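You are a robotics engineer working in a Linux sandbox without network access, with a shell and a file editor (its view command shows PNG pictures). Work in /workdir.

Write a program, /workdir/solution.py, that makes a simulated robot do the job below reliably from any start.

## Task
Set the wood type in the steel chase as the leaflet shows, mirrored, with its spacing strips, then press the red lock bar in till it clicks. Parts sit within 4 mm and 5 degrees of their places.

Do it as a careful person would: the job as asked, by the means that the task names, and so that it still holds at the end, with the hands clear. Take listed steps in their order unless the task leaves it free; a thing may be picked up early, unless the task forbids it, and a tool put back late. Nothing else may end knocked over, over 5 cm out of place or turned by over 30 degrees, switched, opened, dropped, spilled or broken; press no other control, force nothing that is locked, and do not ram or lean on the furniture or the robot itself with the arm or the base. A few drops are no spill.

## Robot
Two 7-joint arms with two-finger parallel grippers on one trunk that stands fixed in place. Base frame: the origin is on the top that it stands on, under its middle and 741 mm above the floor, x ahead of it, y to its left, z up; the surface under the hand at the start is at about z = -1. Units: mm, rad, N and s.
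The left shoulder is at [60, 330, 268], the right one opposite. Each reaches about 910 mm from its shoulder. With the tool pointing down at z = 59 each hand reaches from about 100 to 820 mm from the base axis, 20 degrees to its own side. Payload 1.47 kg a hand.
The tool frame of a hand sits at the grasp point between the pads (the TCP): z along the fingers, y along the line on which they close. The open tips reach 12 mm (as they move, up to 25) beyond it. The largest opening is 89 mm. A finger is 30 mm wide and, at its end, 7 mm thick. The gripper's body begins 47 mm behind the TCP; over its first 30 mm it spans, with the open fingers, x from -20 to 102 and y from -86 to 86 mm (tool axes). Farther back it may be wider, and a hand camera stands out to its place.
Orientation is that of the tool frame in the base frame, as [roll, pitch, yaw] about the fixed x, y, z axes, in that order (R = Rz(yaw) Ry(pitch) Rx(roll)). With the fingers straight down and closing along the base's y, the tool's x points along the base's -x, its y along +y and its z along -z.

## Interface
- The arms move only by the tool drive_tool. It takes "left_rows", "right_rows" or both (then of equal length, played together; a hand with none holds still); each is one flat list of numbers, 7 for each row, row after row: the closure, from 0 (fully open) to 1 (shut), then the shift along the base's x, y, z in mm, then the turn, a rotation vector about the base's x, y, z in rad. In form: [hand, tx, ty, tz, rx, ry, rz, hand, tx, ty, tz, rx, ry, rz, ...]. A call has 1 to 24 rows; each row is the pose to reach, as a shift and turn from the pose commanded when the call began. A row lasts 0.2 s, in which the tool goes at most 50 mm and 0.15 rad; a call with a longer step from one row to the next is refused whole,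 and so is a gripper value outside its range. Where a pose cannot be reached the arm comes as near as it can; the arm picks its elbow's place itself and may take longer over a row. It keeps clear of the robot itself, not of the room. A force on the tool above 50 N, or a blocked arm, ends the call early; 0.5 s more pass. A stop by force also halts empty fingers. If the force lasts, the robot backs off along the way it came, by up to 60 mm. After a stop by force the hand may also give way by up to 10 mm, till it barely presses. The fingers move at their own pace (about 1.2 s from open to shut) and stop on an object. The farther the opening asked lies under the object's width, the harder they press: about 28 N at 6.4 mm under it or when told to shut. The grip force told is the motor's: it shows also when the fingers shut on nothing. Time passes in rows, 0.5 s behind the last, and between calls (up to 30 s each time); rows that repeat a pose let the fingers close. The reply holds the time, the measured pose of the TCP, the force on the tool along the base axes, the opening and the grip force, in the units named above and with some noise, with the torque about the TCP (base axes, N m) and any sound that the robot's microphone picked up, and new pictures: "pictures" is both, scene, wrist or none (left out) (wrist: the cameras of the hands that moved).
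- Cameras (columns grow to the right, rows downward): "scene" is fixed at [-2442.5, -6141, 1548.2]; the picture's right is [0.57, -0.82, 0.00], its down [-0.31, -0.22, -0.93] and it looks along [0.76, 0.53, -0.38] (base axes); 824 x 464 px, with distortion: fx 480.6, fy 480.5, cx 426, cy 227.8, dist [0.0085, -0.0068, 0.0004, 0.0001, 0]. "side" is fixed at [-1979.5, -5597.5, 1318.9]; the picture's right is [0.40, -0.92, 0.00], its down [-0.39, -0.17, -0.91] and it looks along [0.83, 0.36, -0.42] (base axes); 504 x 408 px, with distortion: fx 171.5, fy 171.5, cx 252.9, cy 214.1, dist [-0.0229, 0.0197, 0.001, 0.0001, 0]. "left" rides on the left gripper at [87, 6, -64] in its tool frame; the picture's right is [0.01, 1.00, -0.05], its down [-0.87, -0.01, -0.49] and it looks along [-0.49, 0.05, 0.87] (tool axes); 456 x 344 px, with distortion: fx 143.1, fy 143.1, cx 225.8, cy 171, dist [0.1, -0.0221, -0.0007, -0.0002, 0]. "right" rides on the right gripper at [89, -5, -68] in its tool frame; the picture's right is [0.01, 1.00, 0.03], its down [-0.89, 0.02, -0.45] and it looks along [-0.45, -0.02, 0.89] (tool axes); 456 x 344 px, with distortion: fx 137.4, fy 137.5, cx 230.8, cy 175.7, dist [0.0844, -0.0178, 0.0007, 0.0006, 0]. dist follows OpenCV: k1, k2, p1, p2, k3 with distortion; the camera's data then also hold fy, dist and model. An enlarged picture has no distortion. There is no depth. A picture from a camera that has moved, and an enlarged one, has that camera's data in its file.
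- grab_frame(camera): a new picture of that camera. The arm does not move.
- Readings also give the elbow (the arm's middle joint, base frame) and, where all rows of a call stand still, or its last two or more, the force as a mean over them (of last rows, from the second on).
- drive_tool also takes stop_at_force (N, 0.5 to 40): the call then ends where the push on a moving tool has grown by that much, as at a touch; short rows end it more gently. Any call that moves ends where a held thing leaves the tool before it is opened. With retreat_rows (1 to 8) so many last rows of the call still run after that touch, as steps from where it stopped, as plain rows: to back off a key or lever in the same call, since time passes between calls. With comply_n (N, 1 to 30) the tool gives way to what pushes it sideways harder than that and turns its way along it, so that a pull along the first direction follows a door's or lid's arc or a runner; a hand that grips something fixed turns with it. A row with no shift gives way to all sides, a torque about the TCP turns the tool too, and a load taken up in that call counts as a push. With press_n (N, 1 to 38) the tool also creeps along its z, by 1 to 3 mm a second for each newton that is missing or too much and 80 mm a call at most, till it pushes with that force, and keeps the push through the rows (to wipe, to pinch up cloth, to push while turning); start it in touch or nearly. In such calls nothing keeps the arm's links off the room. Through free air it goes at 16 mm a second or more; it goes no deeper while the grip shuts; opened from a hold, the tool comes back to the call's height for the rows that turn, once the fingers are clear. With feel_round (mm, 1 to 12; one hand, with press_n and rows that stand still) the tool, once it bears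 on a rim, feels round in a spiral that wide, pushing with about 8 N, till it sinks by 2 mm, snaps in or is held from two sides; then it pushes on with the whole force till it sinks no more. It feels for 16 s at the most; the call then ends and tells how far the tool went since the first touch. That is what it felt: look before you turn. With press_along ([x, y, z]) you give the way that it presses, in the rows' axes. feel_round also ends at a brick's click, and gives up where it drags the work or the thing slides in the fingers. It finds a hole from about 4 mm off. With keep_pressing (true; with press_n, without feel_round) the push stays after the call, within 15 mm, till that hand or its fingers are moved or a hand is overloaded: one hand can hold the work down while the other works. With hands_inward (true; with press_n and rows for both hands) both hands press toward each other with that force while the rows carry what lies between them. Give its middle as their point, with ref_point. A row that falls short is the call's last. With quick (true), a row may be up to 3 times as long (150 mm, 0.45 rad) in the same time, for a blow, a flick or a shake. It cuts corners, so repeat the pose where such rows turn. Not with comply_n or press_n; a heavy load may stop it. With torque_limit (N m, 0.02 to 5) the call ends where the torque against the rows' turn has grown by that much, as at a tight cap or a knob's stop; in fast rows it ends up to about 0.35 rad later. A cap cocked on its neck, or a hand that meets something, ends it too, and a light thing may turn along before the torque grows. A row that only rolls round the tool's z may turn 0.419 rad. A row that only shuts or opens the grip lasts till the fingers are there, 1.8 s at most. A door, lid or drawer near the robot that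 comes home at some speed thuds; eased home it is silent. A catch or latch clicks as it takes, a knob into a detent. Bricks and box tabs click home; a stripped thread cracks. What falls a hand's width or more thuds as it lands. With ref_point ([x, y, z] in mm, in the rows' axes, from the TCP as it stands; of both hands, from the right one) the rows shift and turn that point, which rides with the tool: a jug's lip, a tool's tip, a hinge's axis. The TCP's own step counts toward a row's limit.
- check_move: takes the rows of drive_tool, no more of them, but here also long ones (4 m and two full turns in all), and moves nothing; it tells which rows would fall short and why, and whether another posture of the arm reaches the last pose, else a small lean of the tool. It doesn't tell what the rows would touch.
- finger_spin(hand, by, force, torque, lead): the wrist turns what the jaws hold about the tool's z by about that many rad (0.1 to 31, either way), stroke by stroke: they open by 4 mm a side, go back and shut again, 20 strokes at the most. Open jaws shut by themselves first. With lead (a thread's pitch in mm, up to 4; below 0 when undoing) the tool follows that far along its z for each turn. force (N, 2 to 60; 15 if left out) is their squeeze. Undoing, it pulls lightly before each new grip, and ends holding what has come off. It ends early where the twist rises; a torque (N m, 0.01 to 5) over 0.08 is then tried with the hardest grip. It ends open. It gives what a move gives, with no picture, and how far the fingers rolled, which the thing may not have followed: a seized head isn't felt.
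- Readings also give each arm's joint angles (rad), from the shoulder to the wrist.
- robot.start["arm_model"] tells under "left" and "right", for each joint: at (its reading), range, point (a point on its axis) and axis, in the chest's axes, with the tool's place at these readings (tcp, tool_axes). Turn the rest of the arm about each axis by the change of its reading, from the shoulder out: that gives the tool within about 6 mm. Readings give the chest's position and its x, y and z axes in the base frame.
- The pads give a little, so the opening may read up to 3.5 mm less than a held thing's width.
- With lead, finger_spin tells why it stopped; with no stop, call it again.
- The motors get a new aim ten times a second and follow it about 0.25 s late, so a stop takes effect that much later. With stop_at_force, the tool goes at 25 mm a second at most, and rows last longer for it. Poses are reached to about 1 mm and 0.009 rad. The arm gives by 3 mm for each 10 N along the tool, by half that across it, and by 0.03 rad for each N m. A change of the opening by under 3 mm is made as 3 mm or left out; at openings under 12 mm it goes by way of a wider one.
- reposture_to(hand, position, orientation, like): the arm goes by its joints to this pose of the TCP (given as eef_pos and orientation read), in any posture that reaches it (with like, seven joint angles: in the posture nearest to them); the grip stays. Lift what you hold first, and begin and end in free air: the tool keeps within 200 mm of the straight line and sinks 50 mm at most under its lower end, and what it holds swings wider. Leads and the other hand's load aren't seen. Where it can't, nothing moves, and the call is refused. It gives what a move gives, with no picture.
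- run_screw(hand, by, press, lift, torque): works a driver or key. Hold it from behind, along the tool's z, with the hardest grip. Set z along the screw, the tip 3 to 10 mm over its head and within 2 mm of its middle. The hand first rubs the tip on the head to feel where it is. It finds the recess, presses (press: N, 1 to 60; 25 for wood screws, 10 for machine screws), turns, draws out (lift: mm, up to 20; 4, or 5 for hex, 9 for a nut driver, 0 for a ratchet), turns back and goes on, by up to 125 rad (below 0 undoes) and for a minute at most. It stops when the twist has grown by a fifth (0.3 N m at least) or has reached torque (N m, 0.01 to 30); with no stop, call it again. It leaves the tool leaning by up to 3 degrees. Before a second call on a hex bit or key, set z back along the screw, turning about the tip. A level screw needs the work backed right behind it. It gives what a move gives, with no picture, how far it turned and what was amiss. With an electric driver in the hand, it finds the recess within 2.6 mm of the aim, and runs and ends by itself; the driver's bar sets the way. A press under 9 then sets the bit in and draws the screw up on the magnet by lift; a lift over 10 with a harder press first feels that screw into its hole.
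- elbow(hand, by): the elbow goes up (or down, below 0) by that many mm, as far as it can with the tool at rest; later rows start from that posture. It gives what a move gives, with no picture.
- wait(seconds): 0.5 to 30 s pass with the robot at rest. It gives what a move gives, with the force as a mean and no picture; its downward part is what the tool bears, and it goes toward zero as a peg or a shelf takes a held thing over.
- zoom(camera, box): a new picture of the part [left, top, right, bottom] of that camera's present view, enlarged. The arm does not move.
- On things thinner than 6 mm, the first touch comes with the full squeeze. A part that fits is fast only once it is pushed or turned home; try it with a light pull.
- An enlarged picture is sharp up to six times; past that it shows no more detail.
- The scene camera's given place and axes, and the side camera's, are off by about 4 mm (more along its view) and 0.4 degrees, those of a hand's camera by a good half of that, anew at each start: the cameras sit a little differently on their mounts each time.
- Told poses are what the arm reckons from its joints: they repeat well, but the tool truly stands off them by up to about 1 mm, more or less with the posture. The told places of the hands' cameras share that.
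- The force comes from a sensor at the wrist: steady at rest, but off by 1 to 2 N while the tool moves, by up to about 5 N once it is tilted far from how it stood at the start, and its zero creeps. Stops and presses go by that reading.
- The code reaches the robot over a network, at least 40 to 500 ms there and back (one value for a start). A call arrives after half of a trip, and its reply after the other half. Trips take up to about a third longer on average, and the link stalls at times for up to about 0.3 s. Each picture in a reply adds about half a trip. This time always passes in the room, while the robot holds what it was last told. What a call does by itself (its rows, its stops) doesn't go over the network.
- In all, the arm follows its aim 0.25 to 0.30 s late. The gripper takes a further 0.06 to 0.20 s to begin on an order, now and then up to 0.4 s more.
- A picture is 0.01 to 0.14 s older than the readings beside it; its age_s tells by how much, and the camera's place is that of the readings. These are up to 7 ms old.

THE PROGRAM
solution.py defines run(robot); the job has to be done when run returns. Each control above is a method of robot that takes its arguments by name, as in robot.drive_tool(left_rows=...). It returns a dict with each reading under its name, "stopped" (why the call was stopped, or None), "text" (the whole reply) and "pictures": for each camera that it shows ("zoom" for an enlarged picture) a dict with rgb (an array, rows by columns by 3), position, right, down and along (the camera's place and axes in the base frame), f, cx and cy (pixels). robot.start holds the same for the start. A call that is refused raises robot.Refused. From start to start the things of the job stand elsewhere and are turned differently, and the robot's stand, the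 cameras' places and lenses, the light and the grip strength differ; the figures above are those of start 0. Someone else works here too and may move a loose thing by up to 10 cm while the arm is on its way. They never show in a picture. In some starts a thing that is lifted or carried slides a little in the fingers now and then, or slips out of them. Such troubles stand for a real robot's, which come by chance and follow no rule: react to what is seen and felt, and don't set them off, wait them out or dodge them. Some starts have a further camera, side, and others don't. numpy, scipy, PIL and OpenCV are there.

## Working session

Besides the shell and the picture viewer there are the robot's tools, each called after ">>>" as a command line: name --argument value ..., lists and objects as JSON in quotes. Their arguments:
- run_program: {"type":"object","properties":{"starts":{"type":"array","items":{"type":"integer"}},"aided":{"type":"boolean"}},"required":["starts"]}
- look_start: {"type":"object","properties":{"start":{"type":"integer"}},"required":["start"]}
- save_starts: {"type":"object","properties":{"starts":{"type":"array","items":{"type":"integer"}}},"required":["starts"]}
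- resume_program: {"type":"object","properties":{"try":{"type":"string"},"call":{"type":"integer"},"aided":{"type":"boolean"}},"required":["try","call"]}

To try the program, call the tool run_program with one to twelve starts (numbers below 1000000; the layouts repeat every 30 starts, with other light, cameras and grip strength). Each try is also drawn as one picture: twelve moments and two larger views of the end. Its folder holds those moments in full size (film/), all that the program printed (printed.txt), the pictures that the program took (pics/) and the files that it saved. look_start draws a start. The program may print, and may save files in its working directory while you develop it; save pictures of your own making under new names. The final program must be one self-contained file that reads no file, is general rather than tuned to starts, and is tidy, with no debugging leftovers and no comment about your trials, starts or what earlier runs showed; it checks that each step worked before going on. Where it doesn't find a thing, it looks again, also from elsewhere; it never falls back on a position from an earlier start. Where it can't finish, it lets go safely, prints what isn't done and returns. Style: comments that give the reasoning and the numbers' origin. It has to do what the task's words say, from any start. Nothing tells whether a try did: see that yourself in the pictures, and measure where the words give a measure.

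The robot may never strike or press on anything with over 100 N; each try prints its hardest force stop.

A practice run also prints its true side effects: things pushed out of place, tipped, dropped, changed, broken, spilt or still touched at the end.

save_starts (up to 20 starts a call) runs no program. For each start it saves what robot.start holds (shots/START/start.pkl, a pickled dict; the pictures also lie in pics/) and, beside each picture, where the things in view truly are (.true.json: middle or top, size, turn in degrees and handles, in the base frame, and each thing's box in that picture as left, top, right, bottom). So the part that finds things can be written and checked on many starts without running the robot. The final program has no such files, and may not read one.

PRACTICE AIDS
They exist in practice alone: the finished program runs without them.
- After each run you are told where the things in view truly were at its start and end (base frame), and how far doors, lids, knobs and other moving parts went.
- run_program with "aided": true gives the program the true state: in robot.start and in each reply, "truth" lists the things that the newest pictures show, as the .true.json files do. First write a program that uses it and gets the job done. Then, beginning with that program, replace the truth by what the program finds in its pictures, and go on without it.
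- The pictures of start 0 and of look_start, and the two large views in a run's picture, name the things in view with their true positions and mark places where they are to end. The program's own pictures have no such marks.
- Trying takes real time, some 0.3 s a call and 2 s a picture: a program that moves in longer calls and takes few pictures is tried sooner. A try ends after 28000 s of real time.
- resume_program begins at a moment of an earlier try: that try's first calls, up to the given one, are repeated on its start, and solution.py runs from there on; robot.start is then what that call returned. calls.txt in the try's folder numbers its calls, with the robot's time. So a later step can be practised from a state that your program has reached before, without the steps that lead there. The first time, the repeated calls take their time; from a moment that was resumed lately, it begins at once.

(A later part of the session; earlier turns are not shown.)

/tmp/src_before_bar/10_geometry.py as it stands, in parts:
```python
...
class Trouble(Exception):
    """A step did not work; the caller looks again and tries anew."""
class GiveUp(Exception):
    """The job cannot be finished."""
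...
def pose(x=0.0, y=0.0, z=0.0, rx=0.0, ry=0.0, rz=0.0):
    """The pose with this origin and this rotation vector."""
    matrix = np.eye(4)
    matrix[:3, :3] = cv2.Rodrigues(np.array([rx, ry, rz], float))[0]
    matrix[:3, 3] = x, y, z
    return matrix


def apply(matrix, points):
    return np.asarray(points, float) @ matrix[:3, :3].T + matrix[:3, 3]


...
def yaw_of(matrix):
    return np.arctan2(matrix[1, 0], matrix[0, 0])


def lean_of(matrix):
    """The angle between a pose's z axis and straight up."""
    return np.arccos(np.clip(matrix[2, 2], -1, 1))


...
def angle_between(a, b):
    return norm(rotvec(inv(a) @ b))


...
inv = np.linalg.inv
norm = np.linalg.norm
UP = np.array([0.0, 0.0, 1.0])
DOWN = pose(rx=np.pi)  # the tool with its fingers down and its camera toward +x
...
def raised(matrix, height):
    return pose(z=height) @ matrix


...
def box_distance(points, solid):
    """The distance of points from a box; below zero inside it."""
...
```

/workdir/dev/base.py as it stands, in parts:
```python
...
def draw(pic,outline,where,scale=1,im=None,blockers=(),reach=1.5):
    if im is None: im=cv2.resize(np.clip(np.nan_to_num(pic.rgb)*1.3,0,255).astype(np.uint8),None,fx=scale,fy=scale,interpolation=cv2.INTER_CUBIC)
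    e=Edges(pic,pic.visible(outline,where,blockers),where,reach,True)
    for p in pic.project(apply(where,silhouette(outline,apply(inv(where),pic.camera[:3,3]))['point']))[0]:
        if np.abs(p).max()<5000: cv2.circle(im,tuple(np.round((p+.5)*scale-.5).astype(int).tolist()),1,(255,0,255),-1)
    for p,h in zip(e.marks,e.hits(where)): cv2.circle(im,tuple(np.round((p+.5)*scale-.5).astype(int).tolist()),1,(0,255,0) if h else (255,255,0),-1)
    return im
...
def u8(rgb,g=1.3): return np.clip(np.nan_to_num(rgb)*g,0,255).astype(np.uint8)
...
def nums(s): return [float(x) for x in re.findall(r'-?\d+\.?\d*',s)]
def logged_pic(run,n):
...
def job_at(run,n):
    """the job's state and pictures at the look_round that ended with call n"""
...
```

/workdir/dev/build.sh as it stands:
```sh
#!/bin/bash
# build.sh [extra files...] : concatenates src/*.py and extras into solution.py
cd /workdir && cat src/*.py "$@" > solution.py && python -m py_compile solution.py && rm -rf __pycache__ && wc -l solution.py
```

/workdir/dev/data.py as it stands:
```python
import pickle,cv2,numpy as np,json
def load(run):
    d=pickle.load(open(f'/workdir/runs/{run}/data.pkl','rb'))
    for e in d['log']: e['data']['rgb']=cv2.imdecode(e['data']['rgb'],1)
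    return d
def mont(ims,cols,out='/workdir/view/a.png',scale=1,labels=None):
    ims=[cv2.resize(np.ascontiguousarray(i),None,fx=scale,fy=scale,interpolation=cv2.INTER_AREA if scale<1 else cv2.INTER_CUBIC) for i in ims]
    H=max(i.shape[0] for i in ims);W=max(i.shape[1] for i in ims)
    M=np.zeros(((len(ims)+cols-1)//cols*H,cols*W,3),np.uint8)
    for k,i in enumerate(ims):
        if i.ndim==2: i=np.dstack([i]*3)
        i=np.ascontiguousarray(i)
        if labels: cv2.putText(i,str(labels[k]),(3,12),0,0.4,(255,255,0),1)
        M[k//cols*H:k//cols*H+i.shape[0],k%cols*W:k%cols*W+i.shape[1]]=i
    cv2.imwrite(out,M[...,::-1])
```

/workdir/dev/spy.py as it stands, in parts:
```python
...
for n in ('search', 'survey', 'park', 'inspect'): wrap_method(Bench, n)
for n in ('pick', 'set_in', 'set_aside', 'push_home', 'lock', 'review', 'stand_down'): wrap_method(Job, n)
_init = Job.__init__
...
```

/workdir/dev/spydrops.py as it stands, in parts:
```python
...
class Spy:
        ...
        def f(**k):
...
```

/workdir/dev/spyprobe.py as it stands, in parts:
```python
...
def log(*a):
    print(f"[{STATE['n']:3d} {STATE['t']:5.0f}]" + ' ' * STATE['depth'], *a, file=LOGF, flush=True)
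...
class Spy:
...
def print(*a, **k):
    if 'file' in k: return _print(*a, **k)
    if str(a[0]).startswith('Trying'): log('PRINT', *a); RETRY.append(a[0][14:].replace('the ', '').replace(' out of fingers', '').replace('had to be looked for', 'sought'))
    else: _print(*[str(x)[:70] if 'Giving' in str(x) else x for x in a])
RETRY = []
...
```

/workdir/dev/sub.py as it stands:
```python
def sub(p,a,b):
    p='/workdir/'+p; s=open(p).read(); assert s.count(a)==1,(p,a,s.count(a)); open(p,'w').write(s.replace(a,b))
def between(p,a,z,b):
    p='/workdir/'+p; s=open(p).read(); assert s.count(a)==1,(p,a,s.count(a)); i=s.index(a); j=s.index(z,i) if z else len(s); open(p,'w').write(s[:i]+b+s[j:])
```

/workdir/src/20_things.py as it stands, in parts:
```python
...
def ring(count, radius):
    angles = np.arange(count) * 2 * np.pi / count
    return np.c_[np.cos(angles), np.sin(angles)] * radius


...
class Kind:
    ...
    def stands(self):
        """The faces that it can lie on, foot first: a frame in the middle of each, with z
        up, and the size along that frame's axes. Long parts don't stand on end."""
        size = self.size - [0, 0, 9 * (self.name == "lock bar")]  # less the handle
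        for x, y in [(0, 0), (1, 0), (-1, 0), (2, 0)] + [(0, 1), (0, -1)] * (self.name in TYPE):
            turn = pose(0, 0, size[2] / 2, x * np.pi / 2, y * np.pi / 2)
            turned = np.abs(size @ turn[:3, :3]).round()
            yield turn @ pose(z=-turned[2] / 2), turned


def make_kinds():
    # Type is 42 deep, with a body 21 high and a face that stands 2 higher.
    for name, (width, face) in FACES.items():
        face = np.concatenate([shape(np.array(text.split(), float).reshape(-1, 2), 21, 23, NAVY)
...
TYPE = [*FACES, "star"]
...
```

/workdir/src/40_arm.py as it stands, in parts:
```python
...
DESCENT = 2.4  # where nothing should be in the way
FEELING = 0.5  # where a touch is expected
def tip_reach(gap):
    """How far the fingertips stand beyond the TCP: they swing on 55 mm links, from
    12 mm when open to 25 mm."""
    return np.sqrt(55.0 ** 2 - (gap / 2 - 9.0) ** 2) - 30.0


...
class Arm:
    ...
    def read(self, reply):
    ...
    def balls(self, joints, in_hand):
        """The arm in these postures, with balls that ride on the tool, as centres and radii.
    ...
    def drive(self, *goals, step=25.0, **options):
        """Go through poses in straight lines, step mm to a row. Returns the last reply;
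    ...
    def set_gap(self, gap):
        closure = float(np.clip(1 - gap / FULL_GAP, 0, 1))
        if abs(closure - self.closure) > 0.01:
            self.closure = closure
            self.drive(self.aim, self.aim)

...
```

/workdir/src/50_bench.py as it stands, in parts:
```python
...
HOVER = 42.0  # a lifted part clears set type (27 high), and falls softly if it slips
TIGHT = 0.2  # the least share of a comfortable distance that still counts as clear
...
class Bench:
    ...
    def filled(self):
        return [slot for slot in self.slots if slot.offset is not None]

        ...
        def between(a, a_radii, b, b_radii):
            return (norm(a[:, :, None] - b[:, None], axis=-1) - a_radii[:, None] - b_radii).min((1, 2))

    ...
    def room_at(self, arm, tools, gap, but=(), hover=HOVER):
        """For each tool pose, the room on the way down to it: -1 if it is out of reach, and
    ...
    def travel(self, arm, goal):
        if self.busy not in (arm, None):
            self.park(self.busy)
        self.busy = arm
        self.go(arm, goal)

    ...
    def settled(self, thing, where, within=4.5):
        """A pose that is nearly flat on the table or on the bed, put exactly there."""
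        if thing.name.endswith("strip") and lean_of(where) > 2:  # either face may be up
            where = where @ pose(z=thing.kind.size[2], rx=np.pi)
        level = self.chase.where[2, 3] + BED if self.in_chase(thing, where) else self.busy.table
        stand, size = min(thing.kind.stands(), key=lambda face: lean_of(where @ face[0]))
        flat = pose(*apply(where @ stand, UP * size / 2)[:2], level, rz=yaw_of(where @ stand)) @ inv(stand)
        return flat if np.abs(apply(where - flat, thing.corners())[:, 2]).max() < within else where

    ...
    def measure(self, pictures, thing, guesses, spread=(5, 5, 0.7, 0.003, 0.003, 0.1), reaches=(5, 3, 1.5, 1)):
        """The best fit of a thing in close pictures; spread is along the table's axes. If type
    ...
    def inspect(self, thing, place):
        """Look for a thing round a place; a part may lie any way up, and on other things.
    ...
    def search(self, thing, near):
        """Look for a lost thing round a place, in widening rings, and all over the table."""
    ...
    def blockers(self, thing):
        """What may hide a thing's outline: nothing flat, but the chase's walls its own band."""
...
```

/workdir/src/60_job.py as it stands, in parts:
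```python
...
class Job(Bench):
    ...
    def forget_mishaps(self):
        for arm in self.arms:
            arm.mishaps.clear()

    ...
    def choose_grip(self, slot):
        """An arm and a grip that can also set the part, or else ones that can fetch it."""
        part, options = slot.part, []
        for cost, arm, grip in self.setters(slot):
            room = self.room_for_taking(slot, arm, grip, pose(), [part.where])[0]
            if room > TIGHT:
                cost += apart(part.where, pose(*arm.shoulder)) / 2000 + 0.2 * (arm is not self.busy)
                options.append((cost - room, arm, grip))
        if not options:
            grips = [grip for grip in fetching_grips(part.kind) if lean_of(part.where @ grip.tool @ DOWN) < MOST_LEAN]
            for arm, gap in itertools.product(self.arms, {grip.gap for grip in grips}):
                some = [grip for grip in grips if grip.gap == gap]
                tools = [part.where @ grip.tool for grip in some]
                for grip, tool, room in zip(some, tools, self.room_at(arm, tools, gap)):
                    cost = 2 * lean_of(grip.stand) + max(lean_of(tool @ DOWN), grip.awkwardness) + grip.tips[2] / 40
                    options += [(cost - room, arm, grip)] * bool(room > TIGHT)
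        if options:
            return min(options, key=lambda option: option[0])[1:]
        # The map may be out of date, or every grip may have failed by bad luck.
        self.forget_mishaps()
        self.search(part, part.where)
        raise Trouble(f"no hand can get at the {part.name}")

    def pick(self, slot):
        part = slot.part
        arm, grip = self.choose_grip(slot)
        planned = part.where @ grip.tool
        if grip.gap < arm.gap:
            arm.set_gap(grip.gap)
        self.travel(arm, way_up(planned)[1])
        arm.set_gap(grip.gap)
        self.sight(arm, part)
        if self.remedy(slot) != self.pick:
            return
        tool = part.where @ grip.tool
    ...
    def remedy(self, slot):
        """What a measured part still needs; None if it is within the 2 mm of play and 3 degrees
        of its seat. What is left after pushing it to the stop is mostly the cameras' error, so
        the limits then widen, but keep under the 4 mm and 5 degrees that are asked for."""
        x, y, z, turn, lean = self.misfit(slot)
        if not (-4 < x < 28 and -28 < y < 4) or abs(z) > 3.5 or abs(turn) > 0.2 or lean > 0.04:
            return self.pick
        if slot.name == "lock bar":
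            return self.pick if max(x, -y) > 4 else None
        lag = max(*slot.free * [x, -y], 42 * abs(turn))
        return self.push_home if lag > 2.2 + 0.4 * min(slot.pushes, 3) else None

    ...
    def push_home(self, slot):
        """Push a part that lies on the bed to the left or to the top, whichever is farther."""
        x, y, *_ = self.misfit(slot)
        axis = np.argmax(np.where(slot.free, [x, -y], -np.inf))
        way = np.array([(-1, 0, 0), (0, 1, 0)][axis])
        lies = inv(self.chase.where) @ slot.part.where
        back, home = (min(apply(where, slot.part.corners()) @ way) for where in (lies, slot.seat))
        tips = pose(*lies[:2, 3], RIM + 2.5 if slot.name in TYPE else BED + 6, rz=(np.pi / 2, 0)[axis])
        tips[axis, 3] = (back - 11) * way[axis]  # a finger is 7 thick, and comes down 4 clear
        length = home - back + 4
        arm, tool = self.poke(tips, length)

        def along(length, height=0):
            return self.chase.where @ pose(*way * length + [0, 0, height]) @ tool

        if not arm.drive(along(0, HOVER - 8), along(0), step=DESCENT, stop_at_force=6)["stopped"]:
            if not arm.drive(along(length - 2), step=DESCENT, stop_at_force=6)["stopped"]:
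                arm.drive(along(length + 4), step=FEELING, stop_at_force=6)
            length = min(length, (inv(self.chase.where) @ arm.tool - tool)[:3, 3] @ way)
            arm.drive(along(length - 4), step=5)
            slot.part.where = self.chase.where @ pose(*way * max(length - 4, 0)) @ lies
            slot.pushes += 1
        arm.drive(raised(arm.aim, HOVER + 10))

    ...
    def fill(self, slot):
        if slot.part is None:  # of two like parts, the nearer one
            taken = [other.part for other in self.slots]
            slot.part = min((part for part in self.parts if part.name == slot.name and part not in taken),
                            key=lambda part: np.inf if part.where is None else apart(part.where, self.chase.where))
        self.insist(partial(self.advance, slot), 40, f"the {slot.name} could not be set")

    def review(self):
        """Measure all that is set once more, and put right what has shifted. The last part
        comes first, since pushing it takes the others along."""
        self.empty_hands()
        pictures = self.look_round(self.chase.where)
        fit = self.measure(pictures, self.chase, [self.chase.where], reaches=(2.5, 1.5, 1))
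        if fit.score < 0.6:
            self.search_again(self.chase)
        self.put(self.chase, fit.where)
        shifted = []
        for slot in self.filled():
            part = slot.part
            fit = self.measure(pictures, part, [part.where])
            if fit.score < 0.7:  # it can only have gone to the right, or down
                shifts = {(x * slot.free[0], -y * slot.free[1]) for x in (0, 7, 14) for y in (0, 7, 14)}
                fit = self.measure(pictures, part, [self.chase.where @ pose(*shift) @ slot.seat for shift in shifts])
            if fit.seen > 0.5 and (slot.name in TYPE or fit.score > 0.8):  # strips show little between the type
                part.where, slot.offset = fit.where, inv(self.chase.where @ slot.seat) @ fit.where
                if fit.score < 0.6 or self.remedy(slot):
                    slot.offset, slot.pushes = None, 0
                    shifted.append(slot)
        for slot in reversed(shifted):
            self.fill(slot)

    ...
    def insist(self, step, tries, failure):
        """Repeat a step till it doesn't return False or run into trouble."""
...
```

```bash
cd /workdir && grep -n "review" runs/027_start35/log.txt | head; N=$(grep "review" runs/027_start35/log.txt | head -1 | cut -c2-4); W=170 dev/lg 027_start35 $N | head -60
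```

```text
623:[570   965] review
908:[820  1233]  TROUBLE review the brown strip could not be set
909:[820  1233]  TROUBLE review the brown strip could not be set
[570 965] sight l W [305. 202.81 4.91] [1. -1. 1498.] score 1.00 weak 1.00 seen 1.00 err [-1. -1.2 1.41] -0.2deg tilt 0 MISFIT [0.86 -0.23 0.15 0.29 0.5 ]
[570 965] review
[580 974] sight l chase [272.15 139. 0.74] [0. -8. 1493.] score 0.94 weak 0.05 seen 0.96 err [-0.88 -0.04 0.74] -0.4deg tilt 0 
[581 974] sight l brown strip [274.19 149.1 4.1 ] [1. -1. 1513.] score 0.98 weak 0.96 seen 0.56 err [3.19 0.1 0.1 ] 0.7deg tilt 180 MISFIT [0.25 -4.27 -0.71 1.13 0.36]
[581 974] push_home brown strip
[582 977] . drive l 2 [270.9 138.2 169.6] F [-0.1 0.1 -0.2] gap 0.0 
[584 978] sight l chase [272.51 138.84 0.82] [-1. -4. 1493.] score 0.93 weak 0.05 seen 0.79 err [-0.52 -0.18 0.82] -0.5deg tilt 0 
[585 982] . drive l 19 [296.3 146.5 51.2] F [-0.1 0.6 0.6] gap 0.0 stopped in row 14: the force
[586 983] . drive l 3 [296.6 146.8 103.7] F [0. -0.1 0.2] gap 0.0 
[587 983] sight l chase [272.16 139.08 0.7 ] [-1. -5. 1493.] score 0.93 weak 0.00 seen 0.84 err [-0.87 0.06 0.7 ] -0.5deg tilt 0 
[588 983] sight l brown strip [274.58 148.88 4.56] [0. -0. 1514.] score 0.97 weak 0.96 seen 0.46 err [3.58 -0.12 0.56] 0.7deg tilt 180 MISFIT [-0.03 -4.66 -0.17 1.2 0.27]
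[588 983] push_home brown strip
[590 985] sight l chase [272.32 138.97 1.04] [-0. -4. 1493.] score 0.92 weak 0.00 seen 0.79 err [-0.7 -0.05 1.04] -0.5deg tilt 0 
[591 988] . drive l 19 [296.6 146.4 51.2] F [-0.4 0.3 0.7] gap 0.0 stopped in row 14: the force
[592 990] . drive l 3 [296.5 146.6 103.3] F [0. 0.7 -0.6] gap 0.0 
[593 990] sight l chase [272.29 138.76 1.02] [-2. -5. 1493.] score 0.92 weak 0.00 seen 0.87 err [-0.74 -0.26 1.02] -0.5deg tilt 0 
[594 990] sight l brown strip [274.47 148.57 4.92] [0. -0. 1514.] score 0.94 weak 0.94 seen 0.41 err [3.47 -0.43 0.92] 0.7deg tilt 180 MISFIT [-0.03 -4.42 -0.13 1.18 0.27
[594 990] push_home brown strip
[596 991] sight l chase [272.49 139.08 0.9 ] [-1. -5. 1493.] score 0.92 weak 0.00 seen 0.80 err [-0.54 0.06 0.9 ] -0.5deg tilt 0 
[597 995] . drive l 19 [296.4 146.7 51.2] F [-0.4 0.2 0.7] gap 0.0 stopped in row 14: the force
[598 996] . drive l 3 [296.6 146.9 103. ] F [-0.2 0.2 -0.5] gap 0.0 
[599 996] sight l chase [272.4 138.8 0.72] [-1. -5. 1493.] score 0.93 weak 0.00 seen 0.84 err [-0.63 -0.22 0.72] -0.5deg tilt 0 
[600 996] sight l brown strip [274.56 148.67 4.61] [0. -0. 1510.] score 0.97 weak 0.97 seen 0.46 err [3.56 -0.34 0.61] 0.5deg tilt 180 MISFIT [0.01 -4.4 -0.15 0.98 0.28]
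[600 996] push_home brown strip
[602 998] sight l chase [272.57 139.01 0.97] [-1. -4. 1493.] score 0.92 weak 0.00 seen 0.80 err [-0.45 -0.01 0.97] -0.5deg tilt 0 
[603 1001] . drive l 19 [296.7 146.9 51.2] F [-0.1 0. 0.3] gap 0.0 stopped in row 14: the force
[604 1002] . drive l 3 [296.5 147. 103.4] F [-0.1 0.3 -0.4] gap 0.0 
[605 1002] sight l chase [272.2 138.94 0.85] [-1. -5. 1493.] score 0.93 weak 0.00 seen 0.84 err [-0.84 -0.08 0.85] -0.5deg tilt 0 
[606 1002] sight l brown strip [274.37 148.59 4.77] [0. -0. 1507.] score 0.92 weak 0.92 seen 0.46 err [3.37 -0.41 0.77] 0.4deg tilt 180 MISFIT [-0.21 -4.43 -0.12 0.82 0.2
[606 1002] push_home brown strip
[608 1004] sight l chase [272.23 138.84 0.77] [-0. -4. 1493.] score 0.92 weak 0.00 seen 0.80 err [-0.79 -0.18 0.77] -0.5deg tilt 0 
[609 1008] . drive l 19 [295.9 146.7 51.2] F [-0.6 0.2 0.6] gap 0.0 stopped in row 14: the force
[610 1009] . drive l 3 [295.8 146. 104. ] F [-0.1 0.1 -0.4] gap 0.0 
[611 1009] sight l chase [272.38 139.09 0.74] [-1. -5. 1493.] score 0.93 weak 0.00 seen 0.84 err [-0.65 0.07 0.74] -0.5deg tilt 0 
[612 1009] sight l brown strip [274.54 148.77 4.64] [0. -0. 1508.] score 0.95 weak 0.95 seen 0.46 err [3.54 -0.24 0.64] 0.4deg tilt 180 MISFIT [-0.17 -4.42 -0.13 0.87 0.2
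[612 1009] push_home brown strip
[614 1010] sight l chase [272.35 138.89 1.11] [-0. -4. 1493.] score 0.92 weak 0.00 seen 0.80 err [-0.68 -0.13 1.11] -0.5deg tilt 0 
[615 1014] . drive l 19 [296. 146.4 51.2] F [-0.5 0.1 0.9] gap 0.0 stopped in row 15: the force
[616 1015] . drive l 3 [295.5 147. 103.6] F [-0.2 -0.3 -0.4] gap 0.0 
[617 1015] sight l chase [272.41 139.03 0.84] [-1. -5. 1493.] score 0.93 weak 0.00 seen 0.84 err [-0.62 0.01 0.84] -0.4deg tilt 0 
[618 1015] sight l brown strip [274.55 148.6 4.72] [0. -0. 1511.] score 0.95 weak 0.95 seen 0.46 err [3.55 -0.4 0.72] 0.6deg tilt 180 MISFIT [-0.29 -4.4 -0.16 1.04 0.27]
[618 1015] push_home brown strip
[620 1017] sight l chase [272.6 138.89 0.52] [-0. -4. 1493.] score 0.92 weak 0.00 seen 0.80 err [-0.42 -0.13 0.52] -0.4deg tilt 0 
[621 1020] . drive l 19 [296.9 146.8 51.2] F [-0.4 0.3 0.5] gap 0.0 stopped in row 14: the force
[622 1021] . drive l 3 [296.6 146.7 103.5] F [-0.1 -0.1 -0.1] gap 0.0 
[623 1021] sight l chase [272.31 139.1 0.73] [-1. -5. 1493.] score 0.93 weak 0.00 seen 0.84 err [-0.72 0.08 0.73] -0.5deg tilt 0 
[624 1021] sight l brown strip [274.47 148.98 4.61] [0. -0. 1510.] score 0.97 weak 0.97 seen 0.46 err [3.47 -0.02 0.61] 0.5deg tilt 180 MISFIT [0.03 -4.4 -0.15 0.95 0.27]
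[624 1021] push_home brown strip
[626 1023] sight l chase [272.53 138.89 0.97] [-0. -5. 1493.] score 0.92 weak 0.00 seen 0.79 err [-0.49 -0.13 0.97] -0.5deg tilt 0 
[627 1026] . drive l 19 [296.4 146.9 51.4] F [-0.5 0.2 0.4] gap 0.0 stopped in row 14: the force
[628 1028] . drive l 3 [296.2 146.8 103.7] F [-0.4 0. -0.3] gap 0.0 
[629 1028] sight l chase [272.36 138.86 0.75] [-1. -5. 1493.] score 0.92 weak 0.00 seen 0.87 err [-0.67 -0.16 0.75] -0.4deg tilt 0 
[630 1028] sight l brown strip [274.46 148.5 4.65] [0. -0. 1509.] score 0.91 weak 0.91 seen 0.41 err [3.46 -0.5 0.65] 0.5deg tilt 180 MISFIT [-0.22 -4.36 -0.14 0.89 0.27]
[630 1028] push_home brown strip
[632 1029] sight l chase [272.2 139.02 0.88] [-0. -4. 1493.] score 0.92 weak 0.00 seen 0.80 err [-0.82 0.01 0.88] -0.5deg tilt 0 
[633 1033] . drive l 19 [295.9 146.7 51.1] F [-0.4 0.1 0.7] gap 0.0 stopped in row 14: the force
[634 1034] . drive l 3 [295.6 146.6 103.1] F [0. 0.1 -0.4] gap 0.0 
[635 1034] sight l chase [272.32 139.17 0.73] [-1. -5. 1493.] score 0.93 weak 0.00 seen 0.87 err [-0.71 0.15 0.73] -0.5deg tilt 0 
[636 1034] sight l brown strip [274.54 148.82 4.64] [0. -0. 1508.] score 0.97 weak 0.97 seen 0.46 err [3.54 -0.18 0.64] 0.4deg tilt 180 MISFIT [-0.19 -4.48 -0.13 0.86 0.2
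[636 1034] push_home brown strip
```

```bash
cd /workdir && N=$(grep "DROP lock" runs/027_start39/log.txt | head -1 | cut -c2-4); W=190 dev/lg 027_start39 $N | head -16
```

```text
[538 934] . drive l 2 [255.7 47.2 84.6] F [0.4 -0.7 0.5] gap 23.8 
[538 934] DROP lock bar forme [252.32 50.24 44.45] [3. 6. 804.]
[539 934] . drive l 1 [255.7 47. 109.4] F [0.2 -1.3 0.4] gap 23.8 
[539 934] PRINT Trying again: DROP lock .
[539 934] search lock bar 
[539 934] inspect lock bar 
[548 943] recognised; missing []
[548 943] inspected lock bar True [278.47 4.69 -2.06] [0. 0. 66.] lean 0.04 score 0.90 ev 265 seen 0.79 err [0.49 -0.5 0.77] -0.2deg tilt 0
[548 943] pick lock bar
[548 943] search lock bar 
[548 943] inspect lock bar 
[557 955] recognised; missing []
[557 955] inspected lock bar True [278.36 4.77 -2.06] [0. 0. 65.] lean 0.04 score 0.89 ev 262 seen 0.77 err [0.37 -0.39 0.53] -0.3deg tilt 0
[557 955] TROUBLE choose_grip no hand can get at the lock bar
[557 955] TROUBLE pick no hand can get at the lock bar
[557 955] PRINT Trying again: no hand can get at the lock bar.
```

```bash
cd /workdir/dev && cat > t41.py <<'E'
from base import *
run='027_start35'
pic,last=logged_pic(run,581)
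J,pics,d=job_at(run,max(int(f.split('round')[1][:-4]) for f in glob.glob(f'../runs/{run}/round*.pkl')))
slot=J.slots[7]; p=slot.part
w=pose(274.19,149.1,4.1,0,0,1.513)
a=draw(pic,p.kind.outline,w,2,blockers=J.blockers(p))
b=cv2.resize(u8(pic.rgb),None,fx=2,fy=2,interpolation=cv2.INTER_CUBIC)
cv2.imwrite('/workdir/view/a.png',np.hstack([a,b])[...,::-1])
J,pics,d=job_at('027_start39',548)
cv2.imwrite('/workdir/view/b.png',np.vstack([cv2.resize(u8(p.rgb),(900,380)) for p in pics[:2]])[...,::-1])
E
python t41.py; cd ..; grep -n "brown strip" runs/027_start35/log.txt | grep -E "MISFIT|DROP|inspected" | head -8 | cut -c1-220
```

```text
110:[133   225] sight l brown strip [228.47 152.8    4.53] [   0.   -0. 1494.] score 1.00 weak 1.00 seen 0.80 err [-0.53 -0.2   0.53] -0.4deg tilt 0 MISFIT [  0.27 -20.17  -0.29   0.11   0.12]
121:[143   240] sight l brown strip [208.39 153.63   4.38] [   1.    0. 1499.] score 0.96 weak 0.95 seen 0.66 err [-0.6   0.63  0.38] -0.1deg tilt 0 MISFIT [-0.55 -0.12 -0.35  0.41  0.16]
350:[337   582] DROP brown strip table [475.   450.    54.74] [-1100.     0.     0.]
361:[349   594]   inspected brown strip False [474.34 407.32   9.74] [   13. -2216. -2216.] lean 1.40 score 0.77 ev 100 seen 0.78 err [-0.73  3.32  6.59] -0.3deg tilt 180
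367:[358   605]   inspected brown strip True [474.58 409.12  -0.26] [   -0.    -0. -3136.] lean 0.09 score 0.96 ev 222 seen 1.00 err [-0.42 -0.88 -1.33] -0.7deg tilt 180
385:[373   630] sight l brown strip [289.85 148.47   4.27] [   0.   -0. 1491.] score 0.99 weak 0.96 seen 0.93 err [-0.15  1.46  0.27] -0.6deg tilt 180 MISFIT [  1.02 -20.1   -0.75  -0.43   0.43]
396:[383   646] sight l brown strip [270.29 149.47   4.79] [  -0.    0. 1486.] score 0.93 weak 0.93 seen 0.37 err [-0.71  0.48  0.79] -0.9deg tilt 180 MISFIT [ 1.11 -0.47 -0.15 -0.66  0.47]
628:[581   974]  sight l brown strip [274.19 149.1    4.1 ] [   1.   -1. 1513.] score 0.98 weak 0.96 seen 0.56 err [3.19 0.1  0.1 ] 0.7deg tilt 180 MISFIT [ 0.25 -4.27 -0.71  1.13  0.36]
```

View /workdir/view/a.png

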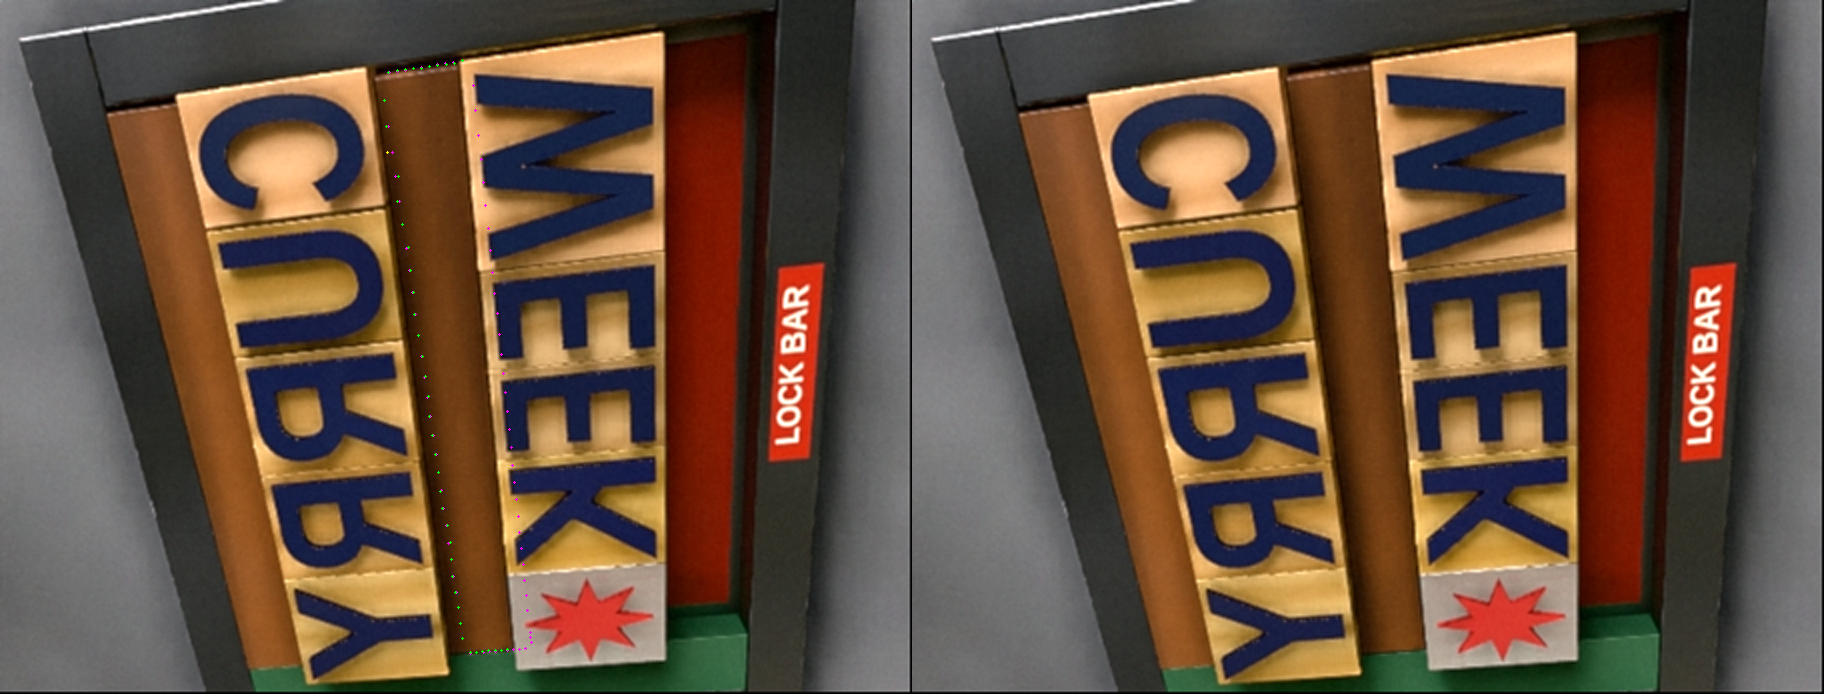

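View /workdir/view/b.png

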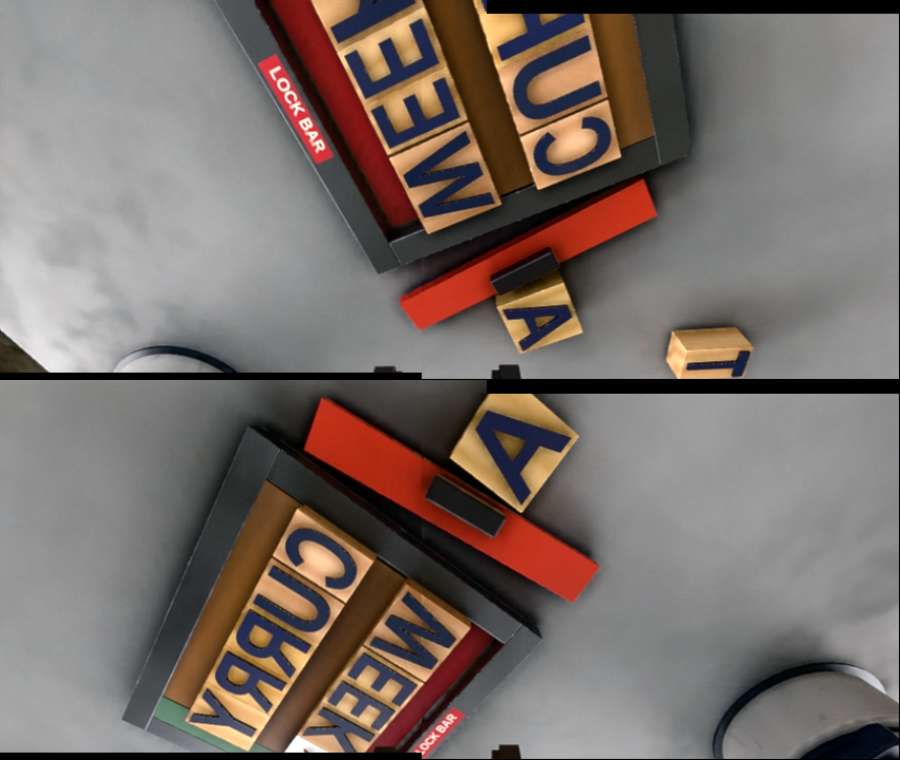

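```bash
cd /workdir/dev && cat > /tmp/e.py <<'E'
from sub import *
B='src/50_bench.py'; A='src/40_arm.py'; J='src/60_job.py'; T='src/20_things.py'
between(J,"        if options:\n            return min(options, key=lambda option: option[0])[1:]","        planned = part.where",'''        return min(options, key=lambda option: option[0], default=(None,) * 3)[1:]

    def ease_out(self, part):
        """Slide a part into the open, with the fingertips on its top; they grip better than the table."""
        stand, size = part.kind.stand_for(part.where)
        top = pose(*apply(part.where @ stand, size * UP), rz=yaw_of(part.where @ stand))
        points, solids = apply(part.where, part.balls()[:, :3]), self.blockers(part)

        def merit(shift):
            """How free the part lies after a shift, less what it would shove on the way."""
            spaces = np.min([box_distance(points + np.linspace(0, shift, 9)[:, None], solid) for solid in solids], 0) - 4
            return spaces[-1].clip(None, 20).mean() + 10 * min(spaces.min(), 0) - norm(shift) / 50

        shifts = [top[:3, :2] @ shift for length in (20, 45, 70) for shift in ring(16, length)]
        shift = pose(*max(shifts, key=merit))
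        tools = [top @ pose(x * size[0], y, tip_reach(0), rz=quarter * np.pi / 2) @ DOWN
                 for x in (0, -0.25, 0.25) for y in (0, -5, 5) for quarter in range(4)]
        rooms = np.array([np.min([self.room_at(arm, at @ tools, 0, [part]) for at in (pose(), shift)], 0)
                          for arm in self.arms]).clip(None, 2 * TIGHT)
        if rooms.max() < TIGHT:
            return
        arm, tool = self.arms[rooms.max(1).argmax()], tools[rooms[rooms.max(1).argmax()].argmax()]
        arm.set_gap(0)
        self.travel(arm, raised(tool, HOVER))
        if not arm.drive(raised(tool, 13), step=DESCENT, stop_at_force=6)["stopped"]:  # above the lock bar's handle
            if arm.drive(raised(tool, -3), step=FEELING, stop_at_force=3)["stopped"]:
                arm.drive(shift @ arm.aim, step=4, press_n=5)
                part.where = shift @ part.where
        arm.drive(raised(arm.aim, HOVER), step=12)

    def pick(self, slot):
        part = slot.part
        arm, grip = self.choose_grip(slot)
        if arm is None:  # the map may be out of date, every grip may have failed by bad luck, or it is hemmed in
            self.forget_mishaps()
            self.search(part, part.where)
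            if self.choose_grip(slot)[0] is None:
                self.ease_out(part)
            raise Trouble(f"no hand could get at the {part.name}")
''')
sub(J,'''"""An arm and a grip that can also set the part, or else ones that can fetch it."""''','''"""An arm and a grip that can also set the part, or else ones that can fetch it, if any."""''')
sub(T,'''            yield turn @ pose(z=-turned[2] / 2), turned
''','''            yield turn @ pose(z=-turned[2] / 2), turned

    def stand_for(self, where):
        """The one of its stands that faces down most in this pose."""
        return min(self.stands(), key=lambda face: lean_of(where @ face[0]))
''')
sub(B,"min(thing.kind.stands(), key=lambda face: lean_of(where @ face[0]))","thing.kind.stand_for(where)")
between(J,'''        """What a measured part still needs;''','''        x, y, z, turn, lean = self.misfit''','''        """What a measured part still needs; None if it is within the 2 mm of play and 3 degrees
        of its seat. What is left after pushing it to the stop is mostly the cameras' error, so the
        limits widen with each push. If a real gap is left, the last part of the row, or the lock
        bar, catches on the way in, and the forme is gone over again."""
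''')
sub(J,"return self.push_home if lag > 2.2 + 0.4 * min(slot.pushes, 3) else None","return self.push_home if lag > 2.2 + 0.4 * slot.pushes else None")
sub(J,"""            slot.pushes += 1
        arm.drive(raised(arm.aim, HOVER + 10))""","""        slot.pushes += 1
        arm.drive(raised(arm.aim, HOVER + 10))""")
between(J,"        shifted = []\n","        for slot in reversed(shifted)",'''        filled, shifted = self.filled(), []
        for i, slot in enumerate(filled):
            part, later = slot.part, [solid for other in filled[i + 1:] for solid in other.part.solids()]
            if slot.name not in TYPE and any(box_distance(part.where[:3, 3], solid) < 20 for solid in later):
                continue  # type holds this strip in place, and its shadows would pass for the strip's edges
            fit = self.measure(pictures, part, [part.where])
            if fit.score < 0.7:  # it can only have gone to the right, or down
                shifts = {(x * slot.free[0], -y * slot.free[1]) for x in (0, 7, 14) for y in (0, 7, 14)}
                fit = self.measure(pictures, part, [self.chase.where @ pose(*shift) @ slot.seat for shift in shifts])
            if fit.seen > 0.5 and (slot.name in TYPE or fit.score > 0.8):  # strips show little beside the type
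                part.where, slot.offset = fit.where, inv(self.chase.where @ slot.seat) @ fit.where
                if fit.score < 0.6 or self.remedy(slot):
                    slot.offset, slot.pushes = None, 0
                    shifted.append(slot)
''')
E
PYTHONPATH=. python /tmp/e.py
cat > mkprobe.py <<'E'
# mkprobe.py RUN N 'body' : a solution that restores the job's state at look_round N and runs body
from base import *
import base64,zlib
run,n,body=sys.argv[1],int(sys.argv[2]),sys.argv[3]
d=pickle.load(open(f'/workdir/runs/{run}/round{n}.pkl','rb')); st=pickle.load(open(f'/workdir/runs/{run}/start.pkl','rb'))
st={k:v for k,v in st.items() if k not in('truth','text')}; d.pop('truth')
for p in st['pictures'].values(): p['rgb']=p['rgb']*0
cal={}
for l in open(f'/workdir/runs/{run}/log.txt'):
    b=l[11:].split()
    if b and b[0]=='CAL': v=nums(l[11:]); cal[b[1]]=(v[0],pose(*v[1:4],*np.array(v[4:7])/1000))
blob=base64.b85encode(zlib.compress(pickle.dumps((st,d,cal)))).decode()
open('/workdir/dev/spyprobe.py','w').write(open('/workdir/dev/spy.py').read()+f'''
import base64, zlib
BLOB = {blob!r}
def run(robot):
    st, d, cal = pickle.loads(zlib.decompress(base64.b85decode(BLOB)))
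    now = robot.start; r = Spy(robot); r.start = st
    J = Job(r)
    for t, w in zip(J.things, d['wheres']): t.where = w
    for x, (i, o) in zip(J.slots, d['slots']): x.part = None if i is None else J.things[i]; x.offset = o
    now = robot.wait(seconds=0.5)
    for a in J.arms: a.read(now); a.aim = a.tool; a.table, a.mount_error = cal[a.name]; a.calibrated = True; a.closure = float(np.clip(1 - a.gap / 89, 0, 1))
    J.busy = J.arms[d['arm'] == 'right']
    try:
        {body}
    except Exception: print(traceback.format_exc()[-600:])
    print(RETRY)
''')
E
python mkprobe.py 027_start39 548 "p = J.slots[-1].part; p.where = pose(278.47, 4.69, -2.06, rz=0.066); J.fill(J.slots[-1]); print(J.lock()); J.stand_down()" && ./build.sh dev/spyprobe.py
```

```text
1945 solution.py
```

>>> resume_program --try "027_start39" --call 548 --aided true

```text
start 39: the program ran to its end; ended at 955 s after 1 calls; force stops 0; side effects: none; picture: runs/028_start39/film.png
truly, at the start (base frame, mm): steel chase middle [297.0, 137.0, 6.0], turned -94.0 degrees; green spacing strip middle [332.0, 576.0, 4.0], turned 84.0 degrees; brown spacing strip middle [419.0, 376.0, 4.0], turned 31.0 degrees; brown spacing strip middle [330.0, -376.0, 4.0], turned -167.0 degrees; wood letter c middle [171.0, 286.0, 9.0], turned -131.0 degrees; wood letter u middle [267.0, 318.0, 9.0], turned 16.0 degrees; wood letter r middle [175.0, 5.0, 9.0], turned 21.0 degrees; wood letter r middle [192.0, -84.0, 9.0], turned -30.0 degrees; wood letter y middle [443.0, 78.0, 9.0], turned 72.0 degrees; wood letter w middle [399.0, 479.0, 9.0], turned -13.0 degrees; wood letter e middle [173.0, 473.0, 9.0], turned -35.0 degrees; wood letter e middle [507.0, 568.0, 9.0], turned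 60.0 degrees; wood letter k middle [326.0, 395.0, 9.0], turned -174.0 degrees; star block middle [433.0, -192.0, 9.0], turned -22.0 degrees; lock bar middle [279.0, -216.0, 8.0], turned -7.0 degrees; wood letter a middle [273.0, -27.0, 9.0], turned -98.0 degrees
truly, at the end (base frame, mm): steel chase middle [297.0, 137.0, 6.0], turned -94.0 degrees; green spacing strip middle [302.0, 217.0, 8.0], turned -94.0 degrees; brown spacing strip middle [361.0, 123.0, 8.0], turned -94.0 degrees; brown spacing strip middle [299.0, 128.0, 8.0], turned 86.0 degrees; wood letter c middle [326.0, 59.0, 13.0], turned -94.0 degrees; wood letter u middle [328.0, 90.0, 13.0], turned -94.0 degrees; wood letter r middle [332.0, 153.0, 13.0], turned -94.0 degrees; wood letter y middle [334.0, 187.0, 13.0], turned -94.0 degrees; wood letter w middle [264.0, 73.0, 13.0], turned -94.0 degrees; wood letter e middle [268.0, 131.0, 13.0], turned -94.0 degrees; wood letter e middle [267.0, 107.0, 13.0], turned -94.0 degrees; wood letter k middle [270.0, 160.0, 13.0], turned -94.0 degrees; star block middle [272.0, 192.0, 13.0], turned -94.0 degrees; lock bar middle [267.0, 30.0, 28.0], turned 35.0 degrees; wood letter a middle [273.0, -27.0, 9.0], turned -98.0 degrees; wood letter t middle [365.0, -117.0, 9.0], turned -112.0 degrees
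^^^^^^^^^^^^^^^
  File "solution.py", line 1455, in pick
    arm, grip = self.choose_grip(slot)
                ~~~~~~~~~~~~~~~~^^^^^^
  File "solution.py", line 1869, in new
    if after: after(self, r, *a)
              ~~~~~^^^^^^^^^^^^^
  File "solution.py", line 1903, in <lambda>
    wrap_method(Job, 'choose_grip', lambda s, r, *a: log('grip', r[0].name, 'tilt', round(lean_of(r[1].tool @ DOWN), 2), 'width', r[1].width, 'gap', r[1].gap, np.array(r[1].tips)))
                                                                 ^^^^^^^^^
AttributeError: 'NoneType' object has no attribute 'name'

[]
```

```bash
cd /workdir/dev && python - <<'E'
from sub import *
sub('dev/spy.py',"lambda s, r, *a: log('grip', r[0].name,","lambda s, r, *a: r[0] and log('grip', r[0].name,")
sub('dev/spy.py',"for n in ('pick', 'set_in',","for n in ('pick', 'ease_out', 'set_in',")
E
cat > ease.py <<'E'


def _work(self):
    self.insist(self.make_ready, 5, "x")
    def test(part):
        before = part.where.copy(); self.ease_out(part); planned = part.where.copy()
        self.inspect(part, planned)
        print(part.name, 'plan', (planned - before)[:2, 3].round(), 'got', (part.where - before)[:2, 3].round(), 'turn', round(angle_between(before, part.where), 2))
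    for name in ('lock bar', 'star', 'E'):
        with suppress(Trouble):
            part = next(p for p in self.parts if p.name == name); self.inspect(part, part.where); test(part)
    self.fill(self.slots[0]); self.slots[0].offset = None
    test(self.slots[0].part)
    raise GiveUp('test')
Job.work = _work
E
cat spy.py ease.py > spyease.py; ./build.sh dev/spyease.py
```

```text
1944 solution.py
```

>>> run_program --starts '[39,35,37]' --aided true

```text
start 39: the program ran to its end; ended at 433 s after 266 calls; force stops 0; side effects: none; picture: runs/029_start39/film.png
truly, at the start (base frame, mm): steel chase middle [297.0, 137.0, 6.0], turned -94.0 degrees; green spacing strip middle [332.0, 576.0, 4.0], turned 84.0 degrees; brown spacing strip middle [419.0, 376.0, 4.0], turned 31.0 degrees; brown spacing strip middle [330.0, -376.0, 4.0], turned -167.0 degrees; wood letter c middle [171.0, 286.0, 9.0], turned -131.0 degrees; wood letter u middle [267.0, 318.0, 9.0], turned 16.0 degrees; wood letter r middle [175.0, 5.0, 9.0], turned 21.0 degrees; wood letter r middle [192.0, -84.0, 9.0], turned -30.0 degrees; wood letter y middle [443.0, 78.0, 9.0], turned 72.0 degrees; wood letter w middle [399.0, 479.0, 9.0], turned -13.0 degrees; wood letter e middle [173.0, 473.0, 9.0], turned -35.0 degrees; wood letter e middle [507.0, 568.0, 9.0], turned 60.0 degrees; wood letter k middle [326.0, 395.0, 9.0], turned -174.0 degrees; star block middle [433.0, -192.0, 9.0], turned -22.0 degrees; lock bar middle [279.0, -216.0, 8.0], turned -7.0 degrees; wood letter a middle [273.0, -27.0, 9.0], turned -98.0 degrees
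truly, at the end (base frame, mm): steel chase middle [298.0, 167.0, 6.0], turned -94.0 degrees; green spacing strip middle [303.0, 247.0, 8.0], turned -94.0 degrees; brown spacing strip middle [419.0, 376.0, 4.0], turned 31.0 degrees; brown spacing strip middle [330.0, -376.0, 4.0], turned -167.0 degrees; wood letter c middle [171.0, 286.0, 9.0], turned -131.0 degrees; wood letter u middle [267.0, 318.0, 9.0], turned 16.0 degrees; wood letter r middle [175.0, 5.0, 9.0], turned 21.0 degrees; wood letter y middle [443.0, 78.0, 9.0], turned 72.0 degrees; wood letter w middle [399.0, 479.0, 9.0], turned -13.0 degrees; wood letter e middle [173.0, 473.0, 9.0], turned -35.0 degrees; wood letter e middle [507.0, 568.0, 9.0], turned 60.0 degrees; wood letter k middle [326.0, 395.0, 9.0], turned -174.0 degrees; star block middle [416.0, -186.0, 9.0], turned -22.0 degrees; lock bar middle [297.0, -220.0, 8.0], turned -7.0 degrees
lock bar plan [20. -3.] got [18. -3.] turn 0.0
star plan [-19.   8.] got [-17.   6.] turn 0.0
E plan [0. 0.] got [0. 0.] turn 0.0
green strip plan [ -1. -20.] got [-0. -0.] turn 0.01
Giving up: test. Still to do: set the green strip, set the brown strip
R: views of chase don't agree.
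set 0 real 443 cpu 58

start 35: the program ran to its end; ended at 364 s after 216 calls; force stops 0; side effects: none; picture: runs/029_start35/film.png
truly, at the start (base frame, mm): steel chase middle [273.0, 139.0, 8.0], turned 86.0 degrees; green spacing strip middle [548.0, -137.0, 6.0], turned -82.0 degrees; brown spacing strip middle [475.0, 519.0, 6.0], turned 58.0 degrees; brown spacing strip middle [357.0, 598.0, 6.0], turned 69.0 degrees; wood letter c middle [277.0, 308.0, 11.0], turned -96.0 degrees; wood letter u middle [288.0, 399.0, 11.0], turned 2.0 degrees; wood letter r middle [463.0, 166.0, 11.0], turned -160.0 degrees; wood letter r middle [365.0, 328.0, 11.0], turned -128.0 degrees; wood letter y middle [387.0, 488.0, 11.0], turned -84.0 degrees; wood letter w middle [124.0, 26.0, 11.0], turned 86.0 degrees; wood letter e middle [392.0, -194.0, 11.0], turned 73.0 degrees; wood letter e middle [308.0, -185.0, 11.0], turned 11.0 degrees; wood letter k middle [275.0, -277.0, 11.0], turned 7.0 degrees; star block middle [403.0, -20.0, 11.0], turned -161.0 degrees; lock bar middle [317.0, -395.0, 10.0], turned -56.0 degrees; wood letter t middle [399.0, -105.0, 11.0], turned -137.0 degrees
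truly, at the end (base frame, mm): steel chase middle [273.0, 139.0, 8.0], turned 86.0 degrees; green spacing strip middle [267.0, 60.0, 10.0], turned 86.0 degrees; brown spacing strip middle [475.0, 519.0, 6.0], turned 58.0 degrees; brown spacing strip middle [357.0, 598.0, 6.0], turned 69.0 degrees; wood letter c middle [277.0, 308.0, 11.0], turned -96.0 degrees; wood letter u middle [288.0, 399.0, 11.0], turned 2.0 degrees; wood letter r middle [463.0, 166.0, 11.0], turned -160.0 degrees; wood letter r middle [365.0, 328.0, 11.0], turned -128.0 degrees; wood letter y middle [387.0, 488.0, 11.0], turned -84.0 degrees; wood letter w middle [124.0, 26.0, 11.0], turned 86.0 degrees; wood letter e middle [398.0, -177.0, 11.0], turned 73.0 degrees; wood letter e middle [308.0, -185.0, 11.0], turned 11.0 degrees; wood letter k middle [275.0, -277.0, 11.0], turned 7.0 degrees; star block middle [422.0, -15.0, 11.0], turned -161.0 degrees; lock bar middle [328.0, -410.0, 10.0], turned -56.0 degrees
lock bar plan [ 11. -17.] got [ 11. -15.] turn 0.01
star plan [19.  7.] got [18.  6.] turn 0.0
E plan [ 6. 19.] got [ 6. 17.] turn 0.0
green strip plan [ 2. 20.] got [1. 1.] turn 0.01
Giving up: test. Still to do: set the green strip, set the brown strip
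R:
set 0 real 388 cpu 56

start 37: the program ran to its end; ended at 341 s after 198 calls; force stops 0; side effects: none; picture: runs/029_start37/film.png
truly, at the start (base frame, mm): steel chase middle [308.0, 168.0, 8.0], turned -104.0 degrees; green spacing strip middle [282.0, 631.0, 6.0], turned -117.0 degrees; brown spacing strip middle [476.0, 356.0, 6.0], turned -117.0 degrees; brown spacing strip middle [507.0, -138.0, 6.0], turned -27.0 degrees; wood letter c middle [265.0, 412.0, 11.0], turned 129.0 degrees; wood letter u middle [497.0, 232.0, 11.0], turned 3.0 degrees; wood letter r middle [373.0, -266.0, 11.0], turned 164.0 degrees; wood letter y middle [226.0, 331.0, 11.0], turned 154.0 degrees; wood letter w middle [432.0, 548.0, 11.0], turned -83.0 degrees; wood letter e middle [472.0, 78.0, 11.0], turned 153.0 degrees; wood letter e middle [476.0, -31.0, 11.0], turned -19.0 degrees; star block middle [328.0, 320.0, 11.0], turned 175.0 degrees; lock bar middle [203.0, -316.0, 10.0], turned 130.0 degrees; leaflet middle [649.0, 92.0, 132.0], turned -100.0 degrees; wood letter a middle [255.0, -103.0, 11.0], turned -68.0 degrees; wood letter t middle [335.0, -210.0, 11.0], turned -42.0 degrees
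truly, at the end (base frame, mm): steel chase middle [308.0, 168.0, 8.0], turned -104.0 degrees; green spacing strip middle [327.0, 245.0, 10.0], turned 76.0 degrees; brown spacing strip middle [476.0, 356.0, 6.0], turned -117.0 degrees; brown spacing strip middle [507.0, -138.0, 6.0], turned -27.0 degrees; wood letter c middle [265.0, 412.0, 11.0], turned 129.0 degrees; wood letter u middle [497.0, 232.0, 11.0], turned 3.0 degrees; wood letter r middle [373.0, -266.0, 11.0], turned 164.0 degrees; wood letter y middle [226.0, 331.0, 11.0], turned 154.0 degrees; wood letter w middle [432.0, 548.0, 11.0], turned -83.0 degrees; wood letter e middle [456.0, 86.0, 11.0], turned 153.0 degrees; wood letter e middle [476.0, -31.0, 11.0], turned -19.0 degrees; star block middle [309.0, 322.0, 11.0], turned 175.0 degrees; lock bar middle [203.0, -316.0, 10.0], turned 130.0 degrees
star plan [-20.   2.] got [-20.   2.] turn 3.14
E plan [-18.   9.] got [-16.   8.] turn 0.0
green strip plan [ -5. -19.] got [ 0. -1.] turn 0.0
Giving up: test. Still to do: set the green strip, set the brown strip
R:
set 0 real 364 cpu 52
```

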